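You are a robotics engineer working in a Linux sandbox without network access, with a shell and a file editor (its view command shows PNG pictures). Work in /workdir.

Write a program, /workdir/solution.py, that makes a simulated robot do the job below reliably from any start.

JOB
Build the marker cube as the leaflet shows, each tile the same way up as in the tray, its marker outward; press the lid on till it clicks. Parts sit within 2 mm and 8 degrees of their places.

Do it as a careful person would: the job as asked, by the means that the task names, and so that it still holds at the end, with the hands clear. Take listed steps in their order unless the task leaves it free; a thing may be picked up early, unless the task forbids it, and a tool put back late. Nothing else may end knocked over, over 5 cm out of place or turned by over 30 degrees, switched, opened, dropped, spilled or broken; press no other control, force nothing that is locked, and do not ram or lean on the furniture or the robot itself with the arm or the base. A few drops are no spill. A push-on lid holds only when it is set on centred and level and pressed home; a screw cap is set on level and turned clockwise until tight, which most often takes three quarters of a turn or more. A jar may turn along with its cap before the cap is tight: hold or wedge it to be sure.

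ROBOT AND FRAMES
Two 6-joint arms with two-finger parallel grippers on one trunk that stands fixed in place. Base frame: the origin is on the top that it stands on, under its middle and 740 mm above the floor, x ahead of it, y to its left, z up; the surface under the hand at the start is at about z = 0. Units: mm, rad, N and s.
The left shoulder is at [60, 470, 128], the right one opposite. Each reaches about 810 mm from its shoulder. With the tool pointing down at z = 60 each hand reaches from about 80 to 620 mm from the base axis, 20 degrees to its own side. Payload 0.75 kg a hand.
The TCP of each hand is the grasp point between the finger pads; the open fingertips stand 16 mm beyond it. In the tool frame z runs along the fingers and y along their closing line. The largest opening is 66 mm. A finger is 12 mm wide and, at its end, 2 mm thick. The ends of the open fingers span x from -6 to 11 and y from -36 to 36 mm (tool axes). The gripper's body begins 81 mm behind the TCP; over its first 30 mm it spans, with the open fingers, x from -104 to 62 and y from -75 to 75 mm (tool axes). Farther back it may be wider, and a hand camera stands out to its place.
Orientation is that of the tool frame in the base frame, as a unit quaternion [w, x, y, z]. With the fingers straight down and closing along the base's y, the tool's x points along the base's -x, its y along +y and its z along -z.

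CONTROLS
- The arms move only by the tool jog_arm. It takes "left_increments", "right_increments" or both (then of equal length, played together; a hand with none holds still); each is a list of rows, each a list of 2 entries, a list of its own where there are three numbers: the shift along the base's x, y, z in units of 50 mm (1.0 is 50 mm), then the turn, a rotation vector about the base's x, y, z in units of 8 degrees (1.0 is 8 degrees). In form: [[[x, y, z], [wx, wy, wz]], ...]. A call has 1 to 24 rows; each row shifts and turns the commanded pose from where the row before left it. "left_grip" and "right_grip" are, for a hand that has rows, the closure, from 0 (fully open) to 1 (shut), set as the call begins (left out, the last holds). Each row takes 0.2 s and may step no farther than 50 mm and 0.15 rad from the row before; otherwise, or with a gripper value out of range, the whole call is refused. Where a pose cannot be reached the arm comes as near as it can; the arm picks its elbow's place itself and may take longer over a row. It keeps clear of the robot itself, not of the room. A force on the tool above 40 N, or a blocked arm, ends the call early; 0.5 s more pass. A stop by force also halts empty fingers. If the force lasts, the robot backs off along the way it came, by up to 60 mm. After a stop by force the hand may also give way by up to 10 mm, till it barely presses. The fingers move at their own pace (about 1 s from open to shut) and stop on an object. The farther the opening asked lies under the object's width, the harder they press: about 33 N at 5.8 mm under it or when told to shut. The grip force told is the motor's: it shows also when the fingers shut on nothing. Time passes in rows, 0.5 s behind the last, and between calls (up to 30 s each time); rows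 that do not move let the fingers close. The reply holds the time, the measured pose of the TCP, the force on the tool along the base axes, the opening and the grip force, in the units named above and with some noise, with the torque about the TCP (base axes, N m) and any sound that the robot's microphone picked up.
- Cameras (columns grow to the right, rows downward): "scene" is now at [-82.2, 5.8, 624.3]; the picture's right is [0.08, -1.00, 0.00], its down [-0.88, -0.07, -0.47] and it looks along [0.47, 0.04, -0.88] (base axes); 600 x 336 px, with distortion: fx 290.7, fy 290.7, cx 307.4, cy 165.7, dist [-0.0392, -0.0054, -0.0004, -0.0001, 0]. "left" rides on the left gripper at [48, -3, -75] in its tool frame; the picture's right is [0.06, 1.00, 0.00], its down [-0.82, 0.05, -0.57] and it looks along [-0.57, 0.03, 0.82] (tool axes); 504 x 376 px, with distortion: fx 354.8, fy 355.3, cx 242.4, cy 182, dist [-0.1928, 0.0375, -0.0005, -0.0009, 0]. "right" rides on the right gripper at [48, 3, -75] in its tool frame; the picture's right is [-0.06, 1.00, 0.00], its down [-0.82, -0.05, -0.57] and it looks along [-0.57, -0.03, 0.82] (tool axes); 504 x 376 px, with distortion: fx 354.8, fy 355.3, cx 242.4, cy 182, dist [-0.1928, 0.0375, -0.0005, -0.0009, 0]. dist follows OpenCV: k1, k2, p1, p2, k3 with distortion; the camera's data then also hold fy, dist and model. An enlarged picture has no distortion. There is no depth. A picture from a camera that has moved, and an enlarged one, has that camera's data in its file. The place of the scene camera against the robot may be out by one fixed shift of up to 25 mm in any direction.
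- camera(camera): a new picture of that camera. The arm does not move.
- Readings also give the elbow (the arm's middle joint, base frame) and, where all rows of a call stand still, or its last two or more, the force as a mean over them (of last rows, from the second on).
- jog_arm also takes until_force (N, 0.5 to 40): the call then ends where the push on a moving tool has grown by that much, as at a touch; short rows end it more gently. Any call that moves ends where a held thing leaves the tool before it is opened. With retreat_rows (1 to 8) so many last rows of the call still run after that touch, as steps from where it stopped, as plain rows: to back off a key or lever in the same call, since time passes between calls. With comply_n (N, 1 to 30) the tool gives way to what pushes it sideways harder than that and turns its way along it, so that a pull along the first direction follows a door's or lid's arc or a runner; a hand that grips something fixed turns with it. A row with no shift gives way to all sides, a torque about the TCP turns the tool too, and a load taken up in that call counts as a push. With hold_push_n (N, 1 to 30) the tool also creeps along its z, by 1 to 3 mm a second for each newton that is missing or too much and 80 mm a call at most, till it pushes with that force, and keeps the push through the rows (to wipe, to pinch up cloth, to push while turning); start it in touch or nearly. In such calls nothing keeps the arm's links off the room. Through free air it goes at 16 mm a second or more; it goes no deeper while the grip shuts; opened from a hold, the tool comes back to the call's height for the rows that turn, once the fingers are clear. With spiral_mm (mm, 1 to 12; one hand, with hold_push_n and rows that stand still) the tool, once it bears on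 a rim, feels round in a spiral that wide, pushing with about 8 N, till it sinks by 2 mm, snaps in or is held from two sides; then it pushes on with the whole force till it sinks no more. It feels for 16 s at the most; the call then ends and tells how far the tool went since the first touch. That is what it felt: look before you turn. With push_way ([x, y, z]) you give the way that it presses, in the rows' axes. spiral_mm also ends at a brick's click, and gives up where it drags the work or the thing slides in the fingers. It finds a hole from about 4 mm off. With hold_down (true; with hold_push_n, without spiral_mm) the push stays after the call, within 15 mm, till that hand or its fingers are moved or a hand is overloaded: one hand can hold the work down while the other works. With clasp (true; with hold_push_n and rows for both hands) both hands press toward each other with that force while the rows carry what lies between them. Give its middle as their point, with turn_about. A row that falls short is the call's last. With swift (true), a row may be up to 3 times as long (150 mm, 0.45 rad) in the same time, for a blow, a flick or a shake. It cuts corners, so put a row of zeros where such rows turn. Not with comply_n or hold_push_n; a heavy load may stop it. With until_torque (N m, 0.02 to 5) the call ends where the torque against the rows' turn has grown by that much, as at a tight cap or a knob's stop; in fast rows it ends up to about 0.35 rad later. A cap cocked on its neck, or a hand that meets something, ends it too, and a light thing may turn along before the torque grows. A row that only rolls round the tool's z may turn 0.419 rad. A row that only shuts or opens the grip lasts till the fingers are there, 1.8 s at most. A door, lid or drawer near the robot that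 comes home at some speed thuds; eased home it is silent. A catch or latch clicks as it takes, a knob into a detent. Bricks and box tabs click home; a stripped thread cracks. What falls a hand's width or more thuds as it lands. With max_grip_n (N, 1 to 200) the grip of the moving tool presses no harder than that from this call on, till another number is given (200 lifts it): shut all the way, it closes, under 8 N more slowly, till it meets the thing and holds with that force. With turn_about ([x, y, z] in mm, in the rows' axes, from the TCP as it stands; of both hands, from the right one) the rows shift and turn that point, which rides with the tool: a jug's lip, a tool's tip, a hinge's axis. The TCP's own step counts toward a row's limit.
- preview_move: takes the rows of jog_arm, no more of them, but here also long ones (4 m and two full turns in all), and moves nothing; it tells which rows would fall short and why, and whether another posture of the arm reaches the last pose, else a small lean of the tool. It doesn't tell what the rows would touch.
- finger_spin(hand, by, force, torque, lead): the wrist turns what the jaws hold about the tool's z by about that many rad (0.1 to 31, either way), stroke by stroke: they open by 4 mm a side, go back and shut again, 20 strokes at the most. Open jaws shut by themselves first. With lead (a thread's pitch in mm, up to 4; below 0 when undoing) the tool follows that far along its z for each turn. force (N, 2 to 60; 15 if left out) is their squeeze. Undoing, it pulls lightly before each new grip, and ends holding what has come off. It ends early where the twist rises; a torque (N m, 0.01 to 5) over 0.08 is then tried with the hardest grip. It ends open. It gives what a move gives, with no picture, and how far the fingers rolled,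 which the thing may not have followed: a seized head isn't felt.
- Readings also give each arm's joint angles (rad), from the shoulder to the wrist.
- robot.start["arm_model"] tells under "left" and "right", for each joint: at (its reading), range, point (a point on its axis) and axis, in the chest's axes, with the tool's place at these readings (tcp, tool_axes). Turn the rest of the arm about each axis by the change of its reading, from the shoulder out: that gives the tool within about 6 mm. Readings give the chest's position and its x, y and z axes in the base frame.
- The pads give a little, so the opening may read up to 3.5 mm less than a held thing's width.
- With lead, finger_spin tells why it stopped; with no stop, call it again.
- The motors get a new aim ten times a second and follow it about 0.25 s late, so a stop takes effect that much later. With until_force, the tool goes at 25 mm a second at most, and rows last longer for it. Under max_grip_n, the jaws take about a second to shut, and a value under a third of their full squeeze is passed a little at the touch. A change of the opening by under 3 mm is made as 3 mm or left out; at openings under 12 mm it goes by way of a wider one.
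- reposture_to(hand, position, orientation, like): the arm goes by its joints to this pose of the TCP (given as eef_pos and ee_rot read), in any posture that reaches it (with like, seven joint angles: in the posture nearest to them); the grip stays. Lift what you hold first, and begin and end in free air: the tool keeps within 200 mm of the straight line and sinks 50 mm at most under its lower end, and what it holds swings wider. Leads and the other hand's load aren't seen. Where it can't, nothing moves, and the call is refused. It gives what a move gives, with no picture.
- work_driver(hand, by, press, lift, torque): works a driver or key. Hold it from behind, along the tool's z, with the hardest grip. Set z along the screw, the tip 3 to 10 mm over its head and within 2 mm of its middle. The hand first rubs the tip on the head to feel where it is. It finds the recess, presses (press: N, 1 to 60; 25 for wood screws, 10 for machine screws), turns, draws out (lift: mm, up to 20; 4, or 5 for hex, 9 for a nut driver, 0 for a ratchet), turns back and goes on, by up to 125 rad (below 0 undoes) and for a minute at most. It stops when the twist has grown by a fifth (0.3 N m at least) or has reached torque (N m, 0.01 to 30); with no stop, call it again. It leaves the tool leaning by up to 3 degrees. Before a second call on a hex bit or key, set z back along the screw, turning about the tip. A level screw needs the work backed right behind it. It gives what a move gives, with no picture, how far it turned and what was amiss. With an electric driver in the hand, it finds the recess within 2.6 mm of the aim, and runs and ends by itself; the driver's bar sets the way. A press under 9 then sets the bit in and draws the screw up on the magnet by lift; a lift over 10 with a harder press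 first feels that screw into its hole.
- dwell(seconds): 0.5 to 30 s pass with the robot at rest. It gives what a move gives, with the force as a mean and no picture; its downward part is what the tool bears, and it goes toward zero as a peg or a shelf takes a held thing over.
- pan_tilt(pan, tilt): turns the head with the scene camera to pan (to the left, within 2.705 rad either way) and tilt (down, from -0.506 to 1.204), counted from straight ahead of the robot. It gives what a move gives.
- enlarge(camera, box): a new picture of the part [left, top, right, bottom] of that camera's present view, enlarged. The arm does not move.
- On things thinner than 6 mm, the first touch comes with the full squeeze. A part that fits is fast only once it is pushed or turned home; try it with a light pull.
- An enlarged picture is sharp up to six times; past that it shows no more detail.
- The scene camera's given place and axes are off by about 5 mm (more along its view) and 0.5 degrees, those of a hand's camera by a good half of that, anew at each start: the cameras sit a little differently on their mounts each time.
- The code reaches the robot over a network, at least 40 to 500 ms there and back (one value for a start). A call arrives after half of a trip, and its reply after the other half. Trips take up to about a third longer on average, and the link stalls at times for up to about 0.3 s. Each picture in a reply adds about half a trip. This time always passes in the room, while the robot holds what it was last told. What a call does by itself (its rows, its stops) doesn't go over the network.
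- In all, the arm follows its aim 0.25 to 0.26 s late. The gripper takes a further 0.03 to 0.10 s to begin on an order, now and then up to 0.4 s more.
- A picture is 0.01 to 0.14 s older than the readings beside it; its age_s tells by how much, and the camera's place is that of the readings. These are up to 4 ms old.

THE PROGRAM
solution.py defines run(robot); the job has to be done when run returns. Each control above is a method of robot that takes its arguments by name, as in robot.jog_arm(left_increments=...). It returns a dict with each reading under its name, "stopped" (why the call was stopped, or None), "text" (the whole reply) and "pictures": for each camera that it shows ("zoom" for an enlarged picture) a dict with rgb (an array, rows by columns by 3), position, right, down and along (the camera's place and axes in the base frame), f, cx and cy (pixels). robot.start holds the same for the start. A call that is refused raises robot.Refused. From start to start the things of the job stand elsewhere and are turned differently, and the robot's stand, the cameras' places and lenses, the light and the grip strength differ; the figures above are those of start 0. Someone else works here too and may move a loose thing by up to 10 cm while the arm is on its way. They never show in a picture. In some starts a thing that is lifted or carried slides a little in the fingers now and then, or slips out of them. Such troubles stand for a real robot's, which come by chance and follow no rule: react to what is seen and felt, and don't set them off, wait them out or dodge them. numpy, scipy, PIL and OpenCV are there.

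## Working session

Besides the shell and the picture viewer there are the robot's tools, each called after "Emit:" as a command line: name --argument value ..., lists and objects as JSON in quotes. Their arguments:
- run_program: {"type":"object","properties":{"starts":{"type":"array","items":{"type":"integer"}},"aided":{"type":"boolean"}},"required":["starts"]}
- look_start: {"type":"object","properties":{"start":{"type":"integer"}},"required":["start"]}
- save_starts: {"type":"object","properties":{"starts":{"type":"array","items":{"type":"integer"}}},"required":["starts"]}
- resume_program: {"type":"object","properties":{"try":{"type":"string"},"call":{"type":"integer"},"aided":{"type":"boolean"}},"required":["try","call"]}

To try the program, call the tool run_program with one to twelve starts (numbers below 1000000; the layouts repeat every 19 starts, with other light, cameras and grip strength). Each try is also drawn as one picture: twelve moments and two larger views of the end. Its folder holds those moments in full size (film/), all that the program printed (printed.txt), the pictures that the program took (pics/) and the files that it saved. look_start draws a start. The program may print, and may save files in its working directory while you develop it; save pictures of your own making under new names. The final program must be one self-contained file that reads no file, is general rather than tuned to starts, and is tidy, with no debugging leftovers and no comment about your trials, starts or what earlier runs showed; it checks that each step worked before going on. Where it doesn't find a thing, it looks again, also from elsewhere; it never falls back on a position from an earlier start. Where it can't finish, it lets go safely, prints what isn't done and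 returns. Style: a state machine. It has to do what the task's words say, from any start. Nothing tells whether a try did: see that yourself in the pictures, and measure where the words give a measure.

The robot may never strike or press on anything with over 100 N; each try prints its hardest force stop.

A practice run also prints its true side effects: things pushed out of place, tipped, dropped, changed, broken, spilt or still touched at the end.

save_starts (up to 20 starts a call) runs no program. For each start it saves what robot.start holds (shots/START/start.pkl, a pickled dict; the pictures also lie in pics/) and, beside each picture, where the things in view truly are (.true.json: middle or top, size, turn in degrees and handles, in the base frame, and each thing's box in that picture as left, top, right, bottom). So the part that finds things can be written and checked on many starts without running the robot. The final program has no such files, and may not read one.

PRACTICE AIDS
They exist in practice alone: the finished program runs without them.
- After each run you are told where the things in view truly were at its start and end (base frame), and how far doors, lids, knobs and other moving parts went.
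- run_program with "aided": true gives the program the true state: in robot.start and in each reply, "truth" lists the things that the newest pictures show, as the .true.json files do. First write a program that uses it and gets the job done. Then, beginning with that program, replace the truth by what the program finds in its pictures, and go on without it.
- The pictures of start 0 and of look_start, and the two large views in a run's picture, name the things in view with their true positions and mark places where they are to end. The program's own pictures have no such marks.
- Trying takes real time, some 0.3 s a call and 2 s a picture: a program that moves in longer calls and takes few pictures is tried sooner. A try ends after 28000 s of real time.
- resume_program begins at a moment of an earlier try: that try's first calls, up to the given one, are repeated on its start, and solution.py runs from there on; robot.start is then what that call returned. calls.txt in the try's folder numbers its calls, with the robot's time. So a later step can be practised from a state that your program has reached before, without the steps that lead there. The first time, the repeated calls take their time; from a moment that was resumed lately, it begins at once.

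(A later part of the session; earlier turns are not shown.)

```bash
cd /workdir; cat src/40_job.py
```

```text
# ---------------------------------------------------------------------------------------------
# The job
# ---------------------------------------------------------------------------------------------

class State(enum.Enum):
    PREPARE = enum.auto()        # calibrate the hand cameras, clear the head's view
    SURVEY = enum.auto()         # find the frame and the next part
    PLAN = enum.auto()           # choose a hand and a grasp
    SIGHT_FRAME = enum.auto()    # tie that hand's readings to the head's view
    APPROACH = enum.auto()       # bring the open fingers over the part
    GRASP = enum.auto()          # take it and lift it
    HAND_OVER = enum.auto()      # pass a part that had tumbled to the other hand, the right way up
    CARRY = enum.auto()          # bring it over the frame
    ENGAGE = enum.auto()         # start it onto the pin, into its slots or into the frame's top
    RELEASE = enum.auto()        # lower it and let go
    INSPECT = enum.auto()        # see whether it sits at its place
    PRESS = enum.auto()          # push it home
    RECOVER = enum.auto()        # get clear after a setback
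    FINISH = enum.auto()         # let go, park and report
    DONE = enum.auto()


WORK_AREA = box_corners((-10, -330, 0), (350, 350, 1))
CARRY_HEIGHT = 66.0     # of the lowest point of the fingers and their load
HOVER = 17.0            # above its entry, where a part arrives
MAST_CLEARANCE = 150.0  # this far ahead, the gripper can turn freely
MEETING = (240, 0, 190)  # where one hand passes a part to the other
LEVELS = (2, 16, 30, 43, 55)  # that a dropped part may rest on, from the table to the top of the frame
MOST_SETBACKS = 8       # for one part
MOST_PRESSES = 4


def park_pose(hand):
    """Out of the head's view, and so far ahead that the elbow does not stand out beyond the shoulder."""
    return shift(280, 330 * hand.sign, 230) @ DOWN


def lookouts(hand):
    """Poses from which a hand's camera overlooks the table, across it and along it."""
    return [park_pose(hand) @ turn("z", 105 * hand.sign), shift(160, 150 * hand.sign, 230) @ DOWN]


def awkwardness(hand, tool):
    """A cost for a turned wrist and for a stretched arm, which moves less exactly."""
    stretch = np.linalg.norm(hand.chain.stretch(tool))
    twist = angle_between(tool[:3, 0], DOWN[:3, 0])
    return twist / 120 + max(0, stretch - 480) / 50 + max(0, stretch - EASY_STRETCH) / 6


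def route(hand, start, goal, load=()):
    """The poses that lead up from the start, across in front of the mast and down to the goal."""
    def raised(T):
        lowest = apply(T, np.vstack([gripper_skin(0), *load]))[:, 2].min()
        return T if lowest > CARRY_HEIGHT - 1 else shift(z=CARRY_HEIGHT - lowest) @ T

    def ahead(T):
        return T if short or T[0, 3] > MAST_CLEARANCE else shift(x=MAST_CLEARANCE - T[0, 3]) @ T

    short = np.linalg.norm((goal - start)[:2, 3]) < 50 and turn_between(start, goal) < 20
    between = [raised(start), ahead(raised(start)), ahead(raised(goal)), raised(goal)]
    poses = [start, *(T if T is start or T is goal else hand.chain.leaned(T) for T in between), goal]
    return [T for T, before in zip(poses[1:], poses) if not np.allclose(T, before)]


class Job:
    def __init__(self, robot):
        self.link = Link(robot)
        self.head = Head(self.link)
        self.hands = [Hand(self.link, side) for side in ("left", "right")]
        self.to_do, self.fitted = leaflet_steps(), []
        self.state, self.failed, self.setbacks = State.PREPARE, None, 0
        self.leaflet = []       # (shape, pose), if it has been seen
        self.others = []        # (shape, pose) of the parts that come later
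        self.grasps = []        # (grasp, cost) for the part where it rests
        self.missed = []        # the tool's poses in the grasps that failed
        self.presses = 0
        self.lifted = False     # whether the part has been taken up
        self.hand = None        # the hand at work
        self.overview = None    # the frame's pose as the head sees it
        self.frame = None       # the frame's pose as the hand at work finds it
        self.source = None      # the part's pose where it rests
        self.grasp_pose = None  # the tool's pose in the part
        self.meeting = None     # for a hand-over: the part's pose in it, and the other hand's grasp
        self.place = None       # the part's place in the frame

    def run(self):
        while self.state is not State.DONE:
            try:
                self.state = getattr(self, self.state.name.lower())()
            except (Setback, self.link.robot.Refused, np.linalg.LinAlgError, cv2.error) as setback:
                print(f"{self.state.name.lower()}: {setback}")
                self.setbacks += 1
                self.failed, self.state = self.state, State.RECOVER if self.setbacks < MOST_SETBACKS else State.FINISH

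    @property
    def part(self):
        return self.to_do[0]

    @property
    def cube(self):
        return cube_of(self.fitted)

    @property
    def landmarks(self):
        return [(Block(1.1 * FRAME.corners), self.overview), *self.leaflet]

    @property
    def holding(self):
        return self.hand is not None and self.hand.holding

    def other(self, hand):
        return self.hands[hand is self.hands[0]]

    def goal(self, height):
        """The tool's pose that puts the held part over its place, with its origin at this height."""
        return self.frame @ shift(z=height - self.place[2, 3]) @ self.place @ self.grasp_pose

    def load(self):
        return [self.part.corners_in(self.grasp_pose)] if self.holding else []

    def go(self, goal, **options):
        self.hand.travel(*route(self.hand, self.hand.tool, goal, self.load()), **options)

    def park(self, *hands):
        for hand in hands:
            if np.linalg.norm((hand.tool - park_pose(hand))[:3, 3]) > 40:
                hand.travel(*route(hand, hand.tool, park_pose(hand), self.load() if hand.holding else []))
                hand.synchronise(hand.commanded_pose)

    # States

    def prepare(self):
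        for hand in self.hands:
            calibrated = hand.calibrate(self.link.robot.start["pictures"][hand.side])
            hand.travel(shift(200, hand.tool[1, 3], 230) @ DOWN, park_pose(hand), onward=True)
            hand.synchronise(park_pose(hand))
            if not calibrated:
                hand.calibrate(self.link.call("camera", camera=hand.side)["pictures"][hand.side])
        return State.SURVEY

    def survey(self):
        self.park(*self.hands)
        self.head.turn_to(0, 1.2)
        view = self.head.look(WORK_AREA)
        self.leaflet = self.leaflet or find_leaflet(view)
        if not self.seek(self.find_frame, view):
            raise Setback("the frame is not to be seen")
        area = self.head.table(view, self.landmarks)
        self.others = [(part.shape, T) for part in self.to_do[1:]
                       for _, T in sightings(view, part, part.attitudes(), area)[:1]]
        if self.holding or not self.link.clicked and self.seek(self.find_part, view):
            return State.PLAN
        self.part.upset = True
        if not self.lifted:
            raise Setback(f"the {self.part.name} is not to be seen")
        self.frame = self.hand.own(self.overview)
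        return State.INSPECT

    def seek(self, finder, view):
        """Tries a finder on the head's picture, then on pictures from elsewhere, till it succeeds."""
        views = itertools.chain([(self.head, view)], self.head.look_round(), self.look_with_hands())
        found = any(itertools.starmap(finder, views))
        self.park(*self.hands)
        return found

    def look_with_hands(self):
        for hand in () if self.holding else self.hands:
            for T in lookouts(hand):
                if hand.can_travel(T):
                    hand.travel(T, **hand.closure(FULL_OPENING))
                    yield hand, hand.look()
            self.park(*self.hands)

    def find_frame(self, camera, view):
        spots = dark_spots(view, camera.table(view, self.leaflet), 3)
        spots += [] if self.overview is None else [self.overview[:3, 3]]
        cubes = [self.cube] + [cube_of(self.fitted + [self.part])] * self.lifted
        found = []
        for spot, cube in itertools.product(spots, cubes):
            guesses = [shift(*spot[:2]) @ turn("z", yaw) for yaw in range(0, 360, 6)]
            T, quality = best_frame(view, cube, guesses, 20)
            if view.sees(apply(T, FRAME.corners)).all():
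                found.append((quality, T))
                if quality > 0.58:
                    break
        quality, T = max(found, key=lambda item: item[0], default=(0, None))
        if quality > 0.45:
            T = on_table(view, self.facing_front(view, T), FRAME.centre, FRAME.centre[2])
            for hand in self.hands:
                hand.sighted = hand.sighted and np.linalg.norm((T - self.overview)[:2, 3]) < 12
            self.overview = shift(*T[:2, 3]) @ turn("z", yaw_of(T))
        return quality > 0.45

    def facing_front(self, view, T):
        """The quarter turn of the frame that the fitted tiles show; before that, its front faces the robot."""
        before = turn("z", -90) if self.overview is None else self.overview

        def likeness(T):
            tiles = [part for part in self.fitted if isinstance(part, TilePart)]
            colours = sum(tile.shows_colour(view, apply(T @ tile.place, tile.top())) for tile in tiles)
            return colours + 0.2 * T[:3, 0] @ before[:3, 0]

        return max((T @ turn("z", yaw) for yaw in (0, 90, 180, 270)), key=likeness)

    def find_part(self, camera, view):
        """Looks closely at the likeliest patches of the part's colour."""
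        part, tried = self.part, []
        for _, rough in sightings(view, part, part.attitudes(), camera.table(view, self.landmarks)):
            centre = apply(rough, part.shape.centre)
            beside_frame = abs(apply(inverse(self.overview), centre)[:2]).max() > FRAME.HALF + 6
            if beside_frame and len(tried) < 3 and all(np.linalg.norm(centre - other) > 25 for other in tried):
                tried.append(centre)
                close = camera.look(centre + box_corners((-50, -50, 0), (50, 50, 1)))
                T = recognise(close, part, part.attitudes(), centre, 20)
                if T is not None:
                    self.source = on_table(close, T, part.shape.centre, part.resting_height(T))
                    self.rate_grasps(close, T)
                    return True
        return False

    def rate_grasps(self, view, seen):
        """Rates the grasps by what is in the fingers' way; the part is seen at that pose in the picture."""
        part, edges, self.grasps = self.part, sharp_edges(view, self.part, seen), []
        cube = [(self.cube, self.overview)]
        for grasp, cost in part.grasps() + part.pinches(self.source):
            tool, sweep = self.source @ grasp, apply(self.source, part.sweep(grasp))
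            lean = angle_between(tool[:3, 2], -UP)
            if lean > 50 or part.upset and clearance(sweep, cube) < -1:
                continue
            room = clearance(sweep, cube + self.leaflet + self.others)
            low = np.interp(apply(tool, Fingers.TIP)[2], (9, 20), (1, 0))
            tried = sum(turn_between(tool, T) < 20 and np.linalg.norm((tool - T)[:3, 3]) < 25 for T in self.missed)
            cost += max(0, 10 - room) ** 2 / 10 + 20 * low * clutter(view, edges, part, seen, grasp) + 4 * tried
            self.grasps.append((grasp, cost + max(0, lean - 25) / 4 + 25 * low * max(0, abs(tool[2, 1]) - 0.08)))

    def plan(self):
        hand, self.grasp_pose, self.place, self.meeting = self.best_way()
        if self.holding:
            return State.HAND_OVER if self.meeting else State.CARRY
        self.hand = self.other(hand) if self.meeting and not self.other(hand).sighted else hand
        self.park(self.other(self.hand))
        return State.APPROACH if self.hand.sighted else State.SIGHT_FRAME

    def best_way(self):
        """The hand, the grasp, the place and the meeting that are least awkward and can be reached."""
        part, options = self.part, []
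        hands, grasps = ([self.hand], [(self.grasp_pose, 0)]) if self.holding else (self.hands, self.grasps)
        for hand, (grasp, cost) in itertools.product(hands, grasps):
            tool = hand.tool if self.holding else hand.own(self.source @ grasp)
            cost += awkwardness(hand, tool) + (not hand.sighted) / 4
            ways = self.deliveries(hand, grasp) if from_above(grasp) else self.meetings(hand, grasp)
            options += [(cost + more, hand, grasp, tool, *way) for more, *way in itertools.islice(ways, 4)]
        for _, hand, grasp, tool, goal, place, meeting in sorted(options, key=lambda option: option[0]):
            way = route(hand, hand.tool, tool) + route(hand, tool, goal, [part.corners_in(grasp)])
            if all(map(hand.chain.has_play, (tool, goal))) and hand.can_travel(*way, shift(z=-HOVER) @ goal):
                return hand, grasp, place, meeting
        raise Setback(f"no hand can bring the {part.name} to its place")

    def deliveries(self, hand, grasp):
        """The ways to bring the part over the frame, as (cost, tool's pose, place, None); the best come first."""
        ways = []
        for place in self.part.places(grasp):
            seated = self.overview @ place @ grasp
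            room = clearance(apply(seated, gripper_skin(FULL_OPENING)), self.leaflet)
            goal = hand.own(shift(z=self.part.ENTRY + HOVER - place[2, 3]) @ seated)
            ways.append((awkwardness(hand, goal) + max(0, 20 - room) / 5, goal, place, None))
        return sorted(ways, key=lambda way: way[0])

    def meetings(self, giver, held):
        """The ways to offer the part to the other hand, as (cost, tool's pose, place, meeting); the best come first."""
        part, taker, ways = self.part, self.other(giver), []
        obstacles = [(Fingers(part.width(held)), held), (GRIPPER_BODY, held)]
        for grasp, cost in part.grasps():
            room = clearance(part.sweep(grasp), obstacles)
            across = swing(grasp[:3, 2] - held[:3, 2], (0, giver.sign, 0)) @ shift(*-part.shape.centre)
            more, goal, place, _ = self.deliveries(taker, grasp)[0]
            for roll in range(0, 360, 20) if room > 1.5 else ():
                T = shift(*MEETING) @ turn("y", roll) @ across
                giving, taking = T @ held, T @ grasp
                if max(giving[2, 2], taking[2, 2]) < 0.2:
                    strain = awkwardness(giver, giving) + awkwardness(taker, taking) + 2 * (giving + taking)[2, 2]
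                    ways.append((cost + more + strain + 6 / room, T, grasp, goal, place))
        for cost, T, grasp, goal, place in sorted(ways, key=lambda way: way[0])[:30]:
            if giver.chain.has_play(T @ held) and taker.chain.has_play(T @ grasp) and taker.chain.has_play(goal):
                yield cost, T @ held, place, (T, grasp)

    def sight_frame(self):
        hand = self.hand
        x, y = self.overview[:2, 3]
        self.go(hand.chain.leaned(shift(max(x - 30, 90), y, 150) @ DOWN), **hand.closure(FULL_OPENING))
        self.frame = self.overview
        self.locate_frame(hand.look(), 30)
        self.frame = hand.align(self.frame, self.overview)
        self.frame = hand.align(self.track_frame(self.overlook(0), 8), self.overview)
        hand.offset, hand.sighted = self.frame[:3, 3] - self.overview[:3, 3], True
        return State.SURVEY if self.meeting else State.PLAN

    def overlook(self, yaw, height=80):
        """Brings the open hand to where it sees the whole frame, and takes a picture of that."""
        hand, tool = self.hand, shift(*self.frame[:3, 3]) @ turn("z", yaw) @ fingertips_at((-20, 0, height))
        self.go(hand.chain.leaned(shift(x=max(0, 90 - tool[0, 3])) @ tool), pace=20, **hand.closure(FULL_OPENING))
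        return hand.look(apply(self.frame, FRAME.corners))

    def locate_frame(self, view, spread, blockers=()):
        steps = (-spread, 0, spread)
        guesses = [shift(x, y, z) @ self.frame @ turn("z", yaw)
                   for x, y, z, yaw in itertools.product(steps, steps, (-6, 0, 6), (-5, 0, 5))]
        T, quality = best_frame(view, self.cube, guesses, 0.7 * spread, blockers)
        if quality < 0.5:
            raise Setback("the frame is not where it was")
        self.frame = T

    def track_frame(self, view, reach, blockers=()):
        T, quality = track(view, self.cube, self.frame, reach, 2, blockers)
        if quality < 0.5:
            raise Setback("the frame is not where it was")
        return T

    def approach(self):
        hand, part, grasp = self.hand, self.part, self.grasp_pose
        T, cube = hand.own(self.source), [(self.cube, hand.own(self.overview))]
        self.missed.append(self.source @ grasp)
        self.go(hand.chain.leaned(T @ grasp @ shift(15, 0, -60)), **hand.closure(part.finger_gap(grasp)))
        view, centre = hand.look(blockers=cube), apply(T, part.shape.centre)
        found = recognise(view, part, [T], centre, 20)
        if found is not None and turn_between(T, found) < 20:
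            hand.travel(found @ grasp @ shift(z=-22))
            view = hand.look(apply(found, part.shape.corners), cube)
            found, quality = track(view, part.shape, found, 6, 3, part.covers(found))
            if quality > 0.6:
                self.source = hand.shared(found)
                return State.GRASP
        found = recognise(view, part, part.attitudes(LEVELS), centre, 60)
        if found is None:
            raise Setback(f"the {part.name} is not where it was")
        return self.replan(view, found)

    def replan(self, view, T):
        """The hand's camera has found the part at a pose that the plan did not expect."""
        self.source = self.hand.shared(T)
        self.rate_grasps(view, T)
        self.setbacks += 1
        return State.PLAN if self.setbacks < MOST_SETBACKS else State.FINISH

    def grasp(self):
        hand, T = self.hand, self.hand.own(self.source)
        self.part.upset = True
        self.grasp_pose = self.take(hand, T, self.grasp_pose)
        self.missed.clear()
        self.lifted = True
        hand.travel(shift(*12 * (T[:3, 2] if T[2, 2] > 0.95 else UP)) @ hand.tool, pace=10)
        return State.HAND_OVER if self.meeting else State.CARRY

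    def take(self, hand, T, grasp):
        """Closes a hand on the part that it finds at T. Returns the grasp that it gets."""
        part, goal = self.part, T @ grasp
        hand.travel(goal @ shift(z=-1.5), pace=12)
        hand.settle(goal, Fingers.TIP)
        tool = hand.tool
        if np.linalg.norm(apply(tool, Fingers.TIP) - apply(goal, Fingers.TIP)) > 4:
            raise Setback(f"the fingers do not get to the {part.name}")
        hand.grip(0, max_grip_n=part.SQUEEZE, rest=3)
        if not hand.holding or not -4 < hand.opening - part.width(grasp) < 0.6:
            hand.let_go()
            raise Setback(f"the fingers hold something other than the {part.name}")
        return inverse(T) @ tool

    def hand_over(self):
        giver, taker, (T, grasp) = self.hand, self.other(self.hand), self.meeting
        self.go(T @ self.grasp_pose)
        try:
            T = self.close_in(taker, taker.own(giver.shared(giver.tool @ inverse(self.grasp_pose))), grasp)
            self.grasp_pose, self.hand = self.take(taker, T, grasp), taker
        finally:
            idle = self.other(self.hand)
            idle.let_go()
            idle.travel(idle.tool @ shift(z=-50), pace=15)
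            self.park(idle)
        return State.PLAN

    def close_in(self, taker, T, grasp):
        """Brings the open fingers before the part that the other hand offers at about T, and returns its pose."""
        part = self.part
        for distance, reach in ((70, 25), (45, 10), (22, 5)):
            taker.travel(T @ grasp @ shift(z=-distance), **taker.closure(part.finger_gap(grasp)))
            giving = T @ self.grasp_pose
            corners = apply(T, part.shape.corners) if reach <= 10 else None
            view = taker.look(corners, [(Fingers(self.hand.opening), giving)])
            T, quality = track(view, part.shape, T, reach, 8, axis=giving[:3, 1])
            if quality < 0.5:
                raise Setback(f"the {part.name} is not in the fingers as it was")
        known = part.identify(view, T)
        if known is not None and not np.allclose(known, T):
            self.grasp_pose = inverse(known) @ T @ self.grasp_pose
            raise Setback(f"the {part.name} is held the other way round")
        return T

    def carry(self):
        hand = self.hand
        self.frame = hand.own(self.overview)
        self.go(self.goal(self.part.ENTRY + HOVER))
        view = hand.look()
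        T = self.track_load(view)
        self.locate_frame(view, 30 if self.failed is State.CARRY else 10, [(self.part.shape, T)])
        hand.offset = self.frame[:3, 3] - self.overview[:3, 3]
        return State.ENGAGE

    def track_load(self, view, blockers=()):
        """Sees how the part sits in the fingers now, and returns its pose."""
        fits = []
        for slide, reach, degrees in ((0, 2.5, 2), (3, 8, 20), (12, 6, 6)):
            guess = shift(z=-slide) @ self.hand.tool @ inverse(self.grasp_pose)
            fits.append(track(view, self.part.shape, guess, reach, degrees, blockers, self.hand.tool[:3, 1]))
            if fits[-1][1] > 0.78:
                break
        T, quality = max(fits, key=lambda item: item[1])
        if quality < 0.5:
            raise Setback(f"the {self.part.name} is not in the fingers as it was")
        self.grasp_pose = inverse(T) @ self.hand.tool
        return T

    def measure(self):
        """Looks at the held part and the frame; returns the part's pose in the frame."""
        held = apply(self.hand.tool, self.part.corners_in(self.grasp_pose))
        view = self.hand.look(np.vstack([held, apply(self.frame, FRAME.corners)]))
        T = self.track_load(view, [(FRAME, self.frame)])
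        self.frame = self.track_frame(view, 3, [(self.part.shape, T)])
        return inverse(self.frame) @ T

    def engage(self):
        hand, part = self.hand, self.part
        for _ in range(8):
            hand.travel(self.goal(part.ENTRY + 5), pace=10)
            self.measure()
            foot = inverse(self.grasp_pose)[:3, 3]
            hand.settle(self.goal(part.ENTRY), foot, part.PLAY, gap=4, tries=12)
            for _ in range(2):
                hand.stroke(self.goal(part.ENTRY - 6.5), foot)
                depth = part.ENTRY - self.measure()[2, 3]
                if depth > part.LEAD_IN:
                    return State.RELEASE
                if -1 < depth < 0.4 or hand.blocked:
                    break
        raise Setback(f"the {part.name} does not go in")

    def release(self):
        part = self.part
        self.hand.travel(self.goal(part.release_height(self.grasp_pose)), pace=7, onward=True)
        if part.ENTRY - self.measure()[2, 3] < part.LEAD_IN:
            raise Setback(f"the {part.name} sticks at the entry")
        self.hand.let_go()
        return State.INSPECT

    def inspect(self):
        part = self.part
        view = self.overlook(self.yaw_at_place(), 80 + 15 * (self.setbacks % 3))
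        T = self.find_at_place(view)
        if T is None:
            view.blockers.append((self.cube, self.frame))
            T = recognise(view, part, part.attitudes(LEVELS), self.frame[:3, 3], 60)
            if T is None:
                raise Setback(f"the {part.name} is not at its place")
        error = inverse(self.frame @ self.place) @ T
        tilt = angle_between(error[:3, 2], UP)
        if tilt > part.MOST_TILT or np.linalg.norm(error[:2, 3]) > 3:
            return self.replan(view, T)
        self.source = self.hand.shared(T)
        if not (self.presses and self.link.clicked if part.CLICKS else error[2, 3] < 1.8 and tilt < 6):
            return State.PRESS if self.presses < MOST_PRESSES else State.FINISH
        self.fitted.append(self.to_do.pop(0))
        self.setbacks, self.presses, self.failed, self.lifted, self.link.clicked = 0, 0, None, False, False
        return State.SURVEY if self.to_do else State.FINISH

    def yaw_at_place(self):
        return 0 if self.meeting else tool_yaw(self.frame @ self.place @ self.grasp_pose)

    def find_at_place(self, view):
        """The part's pose at or above its place: upright if the picture allows that, else cocked; or None."""
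        part = self.part
        frame, quality = track(view, self.cube, self.frame, 10, 2, [(part.shape, self.frame @ self.place)])
        if quality < 0.5:
            return None
        self.frame, others, seat = frame, [(FRAME, frame)], frame @ self.place
        self.hand.offset = frame[:3, 3] - self.overview[:3, 3]
        guesses = [seat @ shift(z=z) for z in np.arange(0, part.ENTRY - self.place[2, 3] + 1, 3)]
        upright = (fit(view, part.shape, T, ((0.1, 0.1, 3), 1), 1.8, others) for T in guesses)
        cocked = (track(view, part.shape, T, 5, 16, others, self.hand.tool[:3, 1]) for T in guesses[::-2])
        best, best_quality = None, 0.45
        for T, quality in itertools.chain(upright, cocked):
            if quality > best_quality and np.linalg.norm((inverse(seat) @ T)[:2, 3]) < 3 \
                    and part.shows_colour(view, apply(T, part.top())) > 0.5:
                best, best_quality = T, quality + 0.1
                if quality > 0.7:
                    break
        return best

    def press(self):
        hand, part = self.hand, self.part
        top = apply(hand.own(self.source), part.top().mean(axis=0))
        goal = hand.chain.leaned(fingertips_at(top, self.yaw_at_place()))
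        hand.travel(shift(z=max(16, CARRY_HEIGHT - top[2])) @ goal, pace=15)
        hand.grip(part.PRESS_OPENING, rest=3)
        hand.travel(shift(z=4) @ goal, pace=10)
        hand.settle(goal, Fingers.TIP, 1.5, gap=4, degrees=3)
        hand.push(part.PUSHES)
        self.presses += 1
        return State.INSPECT

    def recover(self):
        hand = self.hand
        if hand is not None:
            hand.travel(shift(z=10) @ hand.tool, pace=10)
            if not hand.holding:
                hand.let_go()
                if self.lifted and self.failed not in (State.INSPECT, State.SURVEY, State.RECOVER):
                    self.frame = hand.own(self.overview)
                    return State.INSPECT
        return State.SURVEY

    def finish(self):
        try:
            if self.holding:
                self.put_down()
            self.park(*self.hands)
        except (Setback, self.link.robot.Refused) as setback:
            print(f"finish: {setback}")
        print("not fitted: " + ", ".join(part.name for part in self.to_do) if self.to_do else "the cube is built")
        return State.DONE

    def put_down(self):
        """Sets the held part down where it was taken from."""
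        part, T = self.part, self.hand.own(self.source)
        tool = T @ self.grasp_pose
        if angle_between(tool[:3, 2], -UP) > 50:
            tool = shift(*T[:3, 3]) @ DOWN
        self.go(shift(z=part.lowest(T) + 2 - part.lowest(tool @ inverse(self.grasp_pose))) @ tool)
        self.hand.let_go()


def run(robot):
    Job(robot).run()
```

```bash
cd /workdir; cat src/35_parts.py
```

```text
# ---------------------------------------------------------------------------------------------
# The parts. A place is a part's pose in the frame, whose -y side is the front of the cube.
# A grasp is the tool's pose in the part.
# ---------------------------------------------------------------------------------------------

FRAME = Frame()
MAT = Colour(175, 28, 0.17)
HOLDER = Block(box_corners((-23, -5, 0), (23, 5, 7)))
GRIPPER_BODY = Block(box_corners((-104, -75, -140), (66, 75, -62)))
ROBOT_FEET = [box_corners((-150, -50, 0), (45, 50, 1)), box_corners((-100, 350, 0), (190, 600, 60)),
              box_corners((-100, -600, 0), (190, -350, 60))]


def fingertips_at(point, yaw=0, pitch=0):
    """The tool's pose with its fingertips at a point, from above or pitched about the closing line."""
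    return shift(*point) @ turn("z", yaw) @ turn("y", pitch) @ DOWN @ shift(*-Fingers.TIP)


def tool_yaw(tool):
    """The yaw of a tool, told from its closing line, whatever its pitch."""
    return yaw_of(tool @ turn("z", 90)) - 90


def from_above(grasp):
    """Whether a part that is held so can be brought to its place."""
    return angle_between(grasp[:3, 2], -UP) < 30


class Part:
    """What the parts share. Entry is the height of a part's origin where it first meets the frame."""
    CLICKS = False
    SPINS = (0,)

    def __init__(self, name, colour, shape, place):
        self.name, self.colour, self.shape, self.place = name, colour, shape, place
        self.upset = False    # whether it may rest otherwise than it was laid out

    def attitudes(self, levels=(2,)):
        """The poses that it may rest in; one that has tumbled has its lowest corner at one of the levels."""
        turns = [turn("z", yaw) @ turn("x", tilt) @ turn("y", spin)
                 for yaw in range(0, 360, 15) for tilt in range(0, 91, 15) for spin in self.SPINS if self.upset]
        return self.upright() + [shift(z=level - self.lowest(T)) @ T for T in turns for level in levels]

    def lowest(self, T):
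        return apply(T, self.shape.corners)[:, 2].min()

    def resting_height(self, T):
        """Of the part's middle, if it rests on the table turned as at T."""
        T = self.upright()[0] if T[2, 2] > 0.95 else shift(z=2 - self.lowest(T)) @ T
        return apply(T, self.shape.centre)[2]

    def turned(self, axis, degrees=180):
        return about(self.shape.centre, turn(axis, degrees))

    def identify(self, view, T):
        """Of the poses with this outline, the one that the part's faces show, or None."""
        rated = [(self.likeness(view, T @ symmetry), T @ symmetry) for symmetry in self.symmetries()]
        likeness, T = max(rated, key=lambda item: item[0])
        return T if likeness > 0 else None

    def pinches(self, T):
        """Grasps that only lift the part where it has tumbled to, each with a cost."""
        grasps, up = [], T[2, :3]
        for (point, line, depth), pitch in itertools.product(self.pinch_lines(up), (0, -0.4, 0.4)):
            if abs(line @ up) < 0.7:
                along = rotation(pitch * line) @ unit(line * (line @ up) - up)
                tip = point + along * min(depth, ((self.shape.corners - point) @ along).max() - 0.5)
                tip += up * max(0, (self.shape.corners @ up).min() + 0.5 + 5 * abs(pitch) - tip @ up)
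                grasps += [(pose(np.c_[np.cross(y, along), y, along], tip) @ shift(*-Fingers.TIP), 8 + 4 * abs(pitch))
                           for y in (line, -line)]
        return [(grasp, cost) for grasp, cost in grasps if not from_above(grasp)]

    def places(self, grasp):
        return [self.place]

    def corners_in(self, grasp):
        """The part's corners in the tool frame."""
        return apply(inverse(grasp), self.shape.corners)

    def width(self, grasp):
        return np.ptp(self.corners_in(grasp)[:, 1])

    def finger_gap(self, grasp):
        return min(round(self.width(grasp)) + (14 if from_above(grasp) else 10), FULL_OPENING)

    def sweep(self, grasp):
        """Points on the gripper as it closes, in the part."""
        return apply(grasp, np.vstack([gripper_skin(self.finger_gap(grasp)), gripper_skin(round(self.width(grasp)))]))

    def outline(self, T):
        """The corners that span what can be seen of the part where it rests."""
        return self.shape.corners

    def covers(self, T):
        return []

    def top(self):
        """Points on the part's top that have its colour."""
        return self.shape.corners[self.shape.corners[:, 2] > 0] * [0.86, 0.86, 1]

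    def shows_colour(self, view, points):
        """The share of the points that have the part's colour. Glare shifts the hue."""
        points = points[view.sees(points)]
        if len(points) == 0:
            return 0.0
        colours = view.colours(points)
        return self.colour.matches(colours, np.where(colours.max(axis=1) > 240, 0.5, 1)).mean()


class RingPart(Part):
    SQUEEZE, ENTRY, PLAY = 18, Frame.PIN_TOP, 0.7
    LEAD_IN, MOST_TILT = 3.8, 25
    PRESS_OPENING, PUSHES = 14, (6,)

    def __init__(self, name, colour, colour_key, height, level, chips=False):
        super().__init__(name, colour, Ring(height, colour_key), shift(z=level))
        self.chips = chips

    def upright(self):
        return [shift(z=2)]

    def symmetries(self):
        return [np.eye(4), self.turned("x")]

    def likeness(self, view, T):
        """Chips belong on the top. A plain ring is taken the way up that it is nearer to."""
        facing = unit(apply(inverse(T), view.eye) - self.shape.centre)[2]
        if not self.chips or abs(facing) < 0.25:
            return 1 + (T[2, 2] > -0.2)
        circle = self.top() * [0.75, 0.75, facing > 0]
        return (self.shows_colour(view, apply(T, circle)) < 0.8) == (facing > 0)

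    def grasps(self):
        return [(fingertips_at((0, 0, 2.5), yaw), 0) for yaw in range(0, 360, 15)]

    def pinch_lines(self, up):
        """Each as a point, the closing line through it and how far the fingertips go beyond it."""
        level = unit(np.cross(up, UP) + [1e-3, 0, 0])
        diameters = [(self.shape.centre, apply(turn("z", yaw), level), 3) for yaw in (0, 45, 90, 135)]
        return [(self.shape.centre, UP, -4), *diameters]

    def places(self, grasp):
        """The fingers have to pass between the posts."""
        return [self.place @ turn("z", yaw - tool_yaw(grasp)) for yaw in (0, 90, 180, 270)]

    def release_height(self, grasp):
        return max(26, self.place[2, 3] + 2)


class MarkedPart(Part):
    """A plate with a marker, whose 25 cells are the bits of a number, row by row, 1 for white."""
    SQUEEZE, PLAY, LEAD_IN = 25, 0.5, 2.5

    def __init__(self, name, colour, shape, place, marker):
        super().__init__(name, colour, shape, place)
        self.marker = (marker >> np.arange(25)[::-1] & 1).reshape(5, 5)

    def likeness(self, view, T):
        """2 where the marker is read, 1 where the side in view is marked or plain as it should be."""
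        cells = read_marker(view, self.shape, T)
        if cells is not None and np.count_nonzero(cells != self.marker) <= 2:
            return 2
        marked = apply(inverse(T @ self.shape.face), view.eye)[2] > 0
        middle = 0.8 * self.shape.cells() + 0.2 * self.shape.face[:3, 3]
        plain = self.shows_colour(view, apply(T if marked else T @ self.turned(self.FLIP), middle)) >= 0.6
        return int(plain != marked)


class TilePart(MarkedPart):
    ENTRY, MOST_TILT = Frame.HEIGHT, 12
    PRESS_OPENING, PUSHES = 14, (6,)
    SPINS, FLIP = (0, 45, 90, 135), "z"

    def __init__(self, name, colour, colour_key, side, marker):
        shape = Plate((-19.5, -2, 0), (19.5, 2, 44), 1.2, colour_key, shift(0, -2.28, 22.5) @ turn("x", 90), 2.96, 2.6)
        super().__init__(name, colour, shape, turn("z", 90 * side) @ shift(0, -Frame.SLOT, Frame.BASE), marker)

    def upright(self):
        return [shift(z=4) @ turn("z", yaw) for yaw in range(0, 360, 10)]

    def symmetries(self):
        return [np.eye(4), *map(self.turned, "zyx")]

    def outline(self, T):
        return box_corners((-19.5, -2, 7 * len(self.covers(T))), (19.5, 2, 44))

    def covers(self, T):
        return [(HOLDER, T)] if T[2, 2] > 0.98 else []

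    def grasps(self):
        """By the side edges, best with the camera before the marker. A pitched tool reaches farther."""
        return [(fingertips_at((0, 0, z), yaw, pitch), cost + abs(pitch) / 8 + (z - 27) / 2)
                for yaw, cost in ((90, 0), (-90, 3)) for pitch in (0, -10, 10, -20) for z in (27, 36)]

    def pinch_lines(self, up):
        x, y, z = np.eye(3)
        return [(self.shape.centre, z, 3), (10 * z, x, 3), (self.shape.centre, y, -11)]

    def top(self):
        return np.linspace((-14, 0, 44), (14, 0, 44), 9)

    def release_height(self, grasp):
        lowest = apply(grasp, gripper_skin(round(self.width(grasp))))[:, 2].min()
        return max(self.place[2, 3], Frame.HEIGHT + 2 - lowest)


class LidPart(MarkedPart):
    ENTRY, MOST_TILT = Frame.HEIGHT + 7.5, 6
    PRESS_OPENING, PUSHES, CLICKS = 0, (13, 17, 22, 29), True
    FLIP = "x"

    def __init__(self, name, colour, colour_key, marker):
        shape = Plate((-28, -28, 0), (28, 28, 6), 1.2, colour_key, shift(z=6.2), 4.34, 3.9)
        super().__init__(name, colour, shape, shift(z=Frame.HEIGHT), marker)

    def upright(self):
        return [shift(z=10) @ turn("z", yaw) for yaw in range(0, 90, 6)]

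    def symmetries(self):
        return [flip @ turn("z", yaw) for flip in (np.eye(4), self.turned("x")) for yaw in (0, 90, 180, 270)]

    def likeness(self, view, T):
        """Only the marker tells which side is the front."""
        return super().likeness(view, T) - self.shape.faces(apply(inverse(T), view.eye))

    def grasps(self):
        """Off the middle, so that the camera looks past the lid onto the frame."""
        return [(turn("z", yaw) @ fingertips_at((-13, 0, z)), cost)
                for yaw in (0, 90, 180, 270) for z, cost in ((-2, 0), (1.5, 1))]

    def pinch_lines(self, up):
        return [(self.shape.centre, line, 3) for line in np.eye(3)[:2]]

    def release_height(self, grasp):
        return self.place[2, 3]


def cube_of(parts):
    return Cube(FRAME, [(part.shape, part.place) for part in parts])


def leaflet_steps():
    """The parts in the leaflet's order, each with its colour and its step in RGB against the surroundings."""
    return [RingPart("brass ballast", Colour(39, 12, 0.5), (1, 0.5, -1.5), height=14, level=6),
            RingPart("rubber damper", Colour(10, 10, 0.5), (1, -1, 0), height=9, level=20),
            RingPart("motion sensor", Colour(274, 32, 0.2), (0.3, -1, 0.7), height=10, level=29, chips=True),
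            TilePart("red tile", Colour(4, 12, 0.5), (1, -1, 0), side=0, marker=0x0BC1AAC),
            TilePart("green tile", Colour(125, 27, 0.3), (-0.5, 1, -0.7), side=1, marker=0x193D153),
            TilePart("yellow tile", Colour(44, 11, 0.5), (0.5, 0.5, -1), side=2, marker=0x05B2F89),
            TilePart("orange tile", Colour(22, 9, 0.5), (1, -0.3, -0.7), side=3, marker=0x126E876),
            LidPart("lid", Colour(221, 15, 0.4), (-1, -0.3, 1.3), marker=0x0E89768)]


# ---------------------------------------------------------------------------------------------
# Finding things
# ---------------------------------------------------------------------------------------------

def beyond_mat(view):
    """The pixels above the mat's first appearance in their column: the leaflet and the raised arms."""
    mat = MAT.matches(view.rgb).astype(np.uint8)
    return np.cumsum(cv2.morphologyEx(mat, cv2.MORPH_OPEN, np.ones((5, 3), np.uint8)), axis=0) == 0


def find_leaflet(view):
    """The leaflet as an obstacle that leans away from the robot."""
    sheets = patches(beyond_mat(view) & (view.rgb.min(axis=2) > 0.7 * np.median(view.rgb.max(axis=2))), 500)
    if not sheets:
        return []
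    foot = view.at_height(max(sheets, key=cv2.contourArea)[:, 0], 0)
    return [(Block(np.vstack([foot, foot + [170, 0, 260]])), np.eye(4))]


def covered_by(view, points, margin=0):
    """The pixels within the points' outline, grown by a margin of pixels."""
    outline = cv2.convexHull(view.project(points).clip(-5000, 5000).astype(np.int32))
    mask = cv2.fillConvexPoly(np.zeros(view.rgb.shape[:2], np.uint8), outline, 1)
    return cv2.polylines(mask, [outline], True, 1, 2 * int(margin) + 1) > 0


def uncovered(view, things):
    """The pixels outside the robot's feet and some things, which are (shape, pose) pairs."""
    outlines = ROBOT_FEET + [apply(T, shape.corners) for shape, T in things]
    return ~np.any([covered_by(view, corners) for corners in outlines], axis=0)


def dark_spots(view, area, count):
    """Where the picture is darkest over about the frame's size, as points at half its height."""
    shade = view.rgb.max(axis=2).astype(np.float32)
    darkness = np.clip(1.5 - 2 * shade / np.median(shade), 0, 1) * area
    size = 56 * view.scale(view.at_height(view.size / 2, 25))
    darkness = cv2.GaussianBlur(darkness, (0, 0), 0.3 * size)
    spots = []
    while len(spots) < count and darkness.max() > 0.1:
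        pixel = cv2.minMaxLoc(darkness)[3]
        spots.append(view.at_height(pixel, 25))
        cv2.circle(darkness, pixel, int(0.8 * size), 0, -1)
    return spots


def on_table(view, T, point, height):
    """The pose moved along the line of sight, till a point of it is at a height."""
    point = apply(T, point)
    return shift(*view.at_height(view.project(point), height) - point) @ T


def best_frame(view, cube, guesses, reach, blockers=()):
    """The frame's pose and quality, from several guesses."""
    fits = []
    for T in search(view, cube, guesses, reach, blockers)[:3]:
        fits.append(track(view, cube, T, 8, 4, blockers))
        if fits[-1][1] > 0.6:
            break
    return max(fits, key=lambda item: item[1])


def sightings(view, part, attitudes, area=True):
    """Poses that explain the patches of a part's colour, as (score, pose), the best first."""
    mask = part.colour.matches(view.rgb) & area
    found = []
    for patch in patches(mask, 60 * view.scale(view.at_height(view.size / 2, 0)) ** 2):
        inside = cv2.fillConvexPoly(np.zeros(mask.shape, np.uint8), patch.astype(np.int32), 1) > 0
        purity = part.colour.matches(view.rgb[inside & mask], strictness=2).mean()
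        for attitude in attitudes:
            T, overlap = lay_on_patch(view, part.outline(attitude), attitude, patch)
            found.append((overlap + 0.15 * (purity - 1), T))
    return sorted(found, key=lambda item: -item[0])


def recognise(view, part, attitudes, near, within):
    """The pose of a part that rests near a point, or None."""
    best, best_quality = None, 0.55
    close = [(score, T) for score, T in sightings(view, part, attitudes)
             if score > 0.45 and np.linalg.norm((apply(T, part.shape.centre) - near)[:2]) < within]
    for score, guess in close[:25 if part.upset else 5]:
        T = part.identify(view, track(view, part.shape, guess, 8, 6, part.covers(guess))[0])
        if T is not None:
            T, quality = fit(view, part.shape, T, (4, 4), 1.0, part.covers(T))
            if quality * score ** 0.25 > best_quality:
                best, best_quality = T, quality * score ** 0.25
    return best


def sharp_edges(view, part, T):
    """How near each pixel is to sharp edges (0 to 1), but for those of a part at T."""
    scale = view.scale(T[:3, 3])
    shade = np.log(view.rgb.astype(np.float32) + 20)
    fine, coarse = (cv2.GaussianBlur(shade, (0, 0), k * max(0.7, 0.35 * scale)) for k in (1, 2))
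    own = covered_by(view, apply(T, part.shape.corners), 2.5 * scale)
    return cv2.GaussianBlur(np.clip(abs(fine - coarse).max(axis=2) / 0.04 - 0.5, 0, 1) * ~own, (0, 0), 3.5 * scale)


def clutter(view, edges, part, T, grasp):
    """How much lies where the open fingers will come down beside a part at T, from 0 to 1."""
    reach = np.linspace(part.width(grasp) / 2 + 2, part.finger_gap(grasp) / 2 + 4, 5)
    points = apply(T @ grasp, list(itertools.product((-3, 1, 6, 10), np.r_[reach, -reach], (10, 16))))
    pixels = view.project(points[view.sees(points)]).astype(int)
    return edges[pixels[:, 1], pixels[:, 0]].max() if len(pixels) > 40 else 0.3
```

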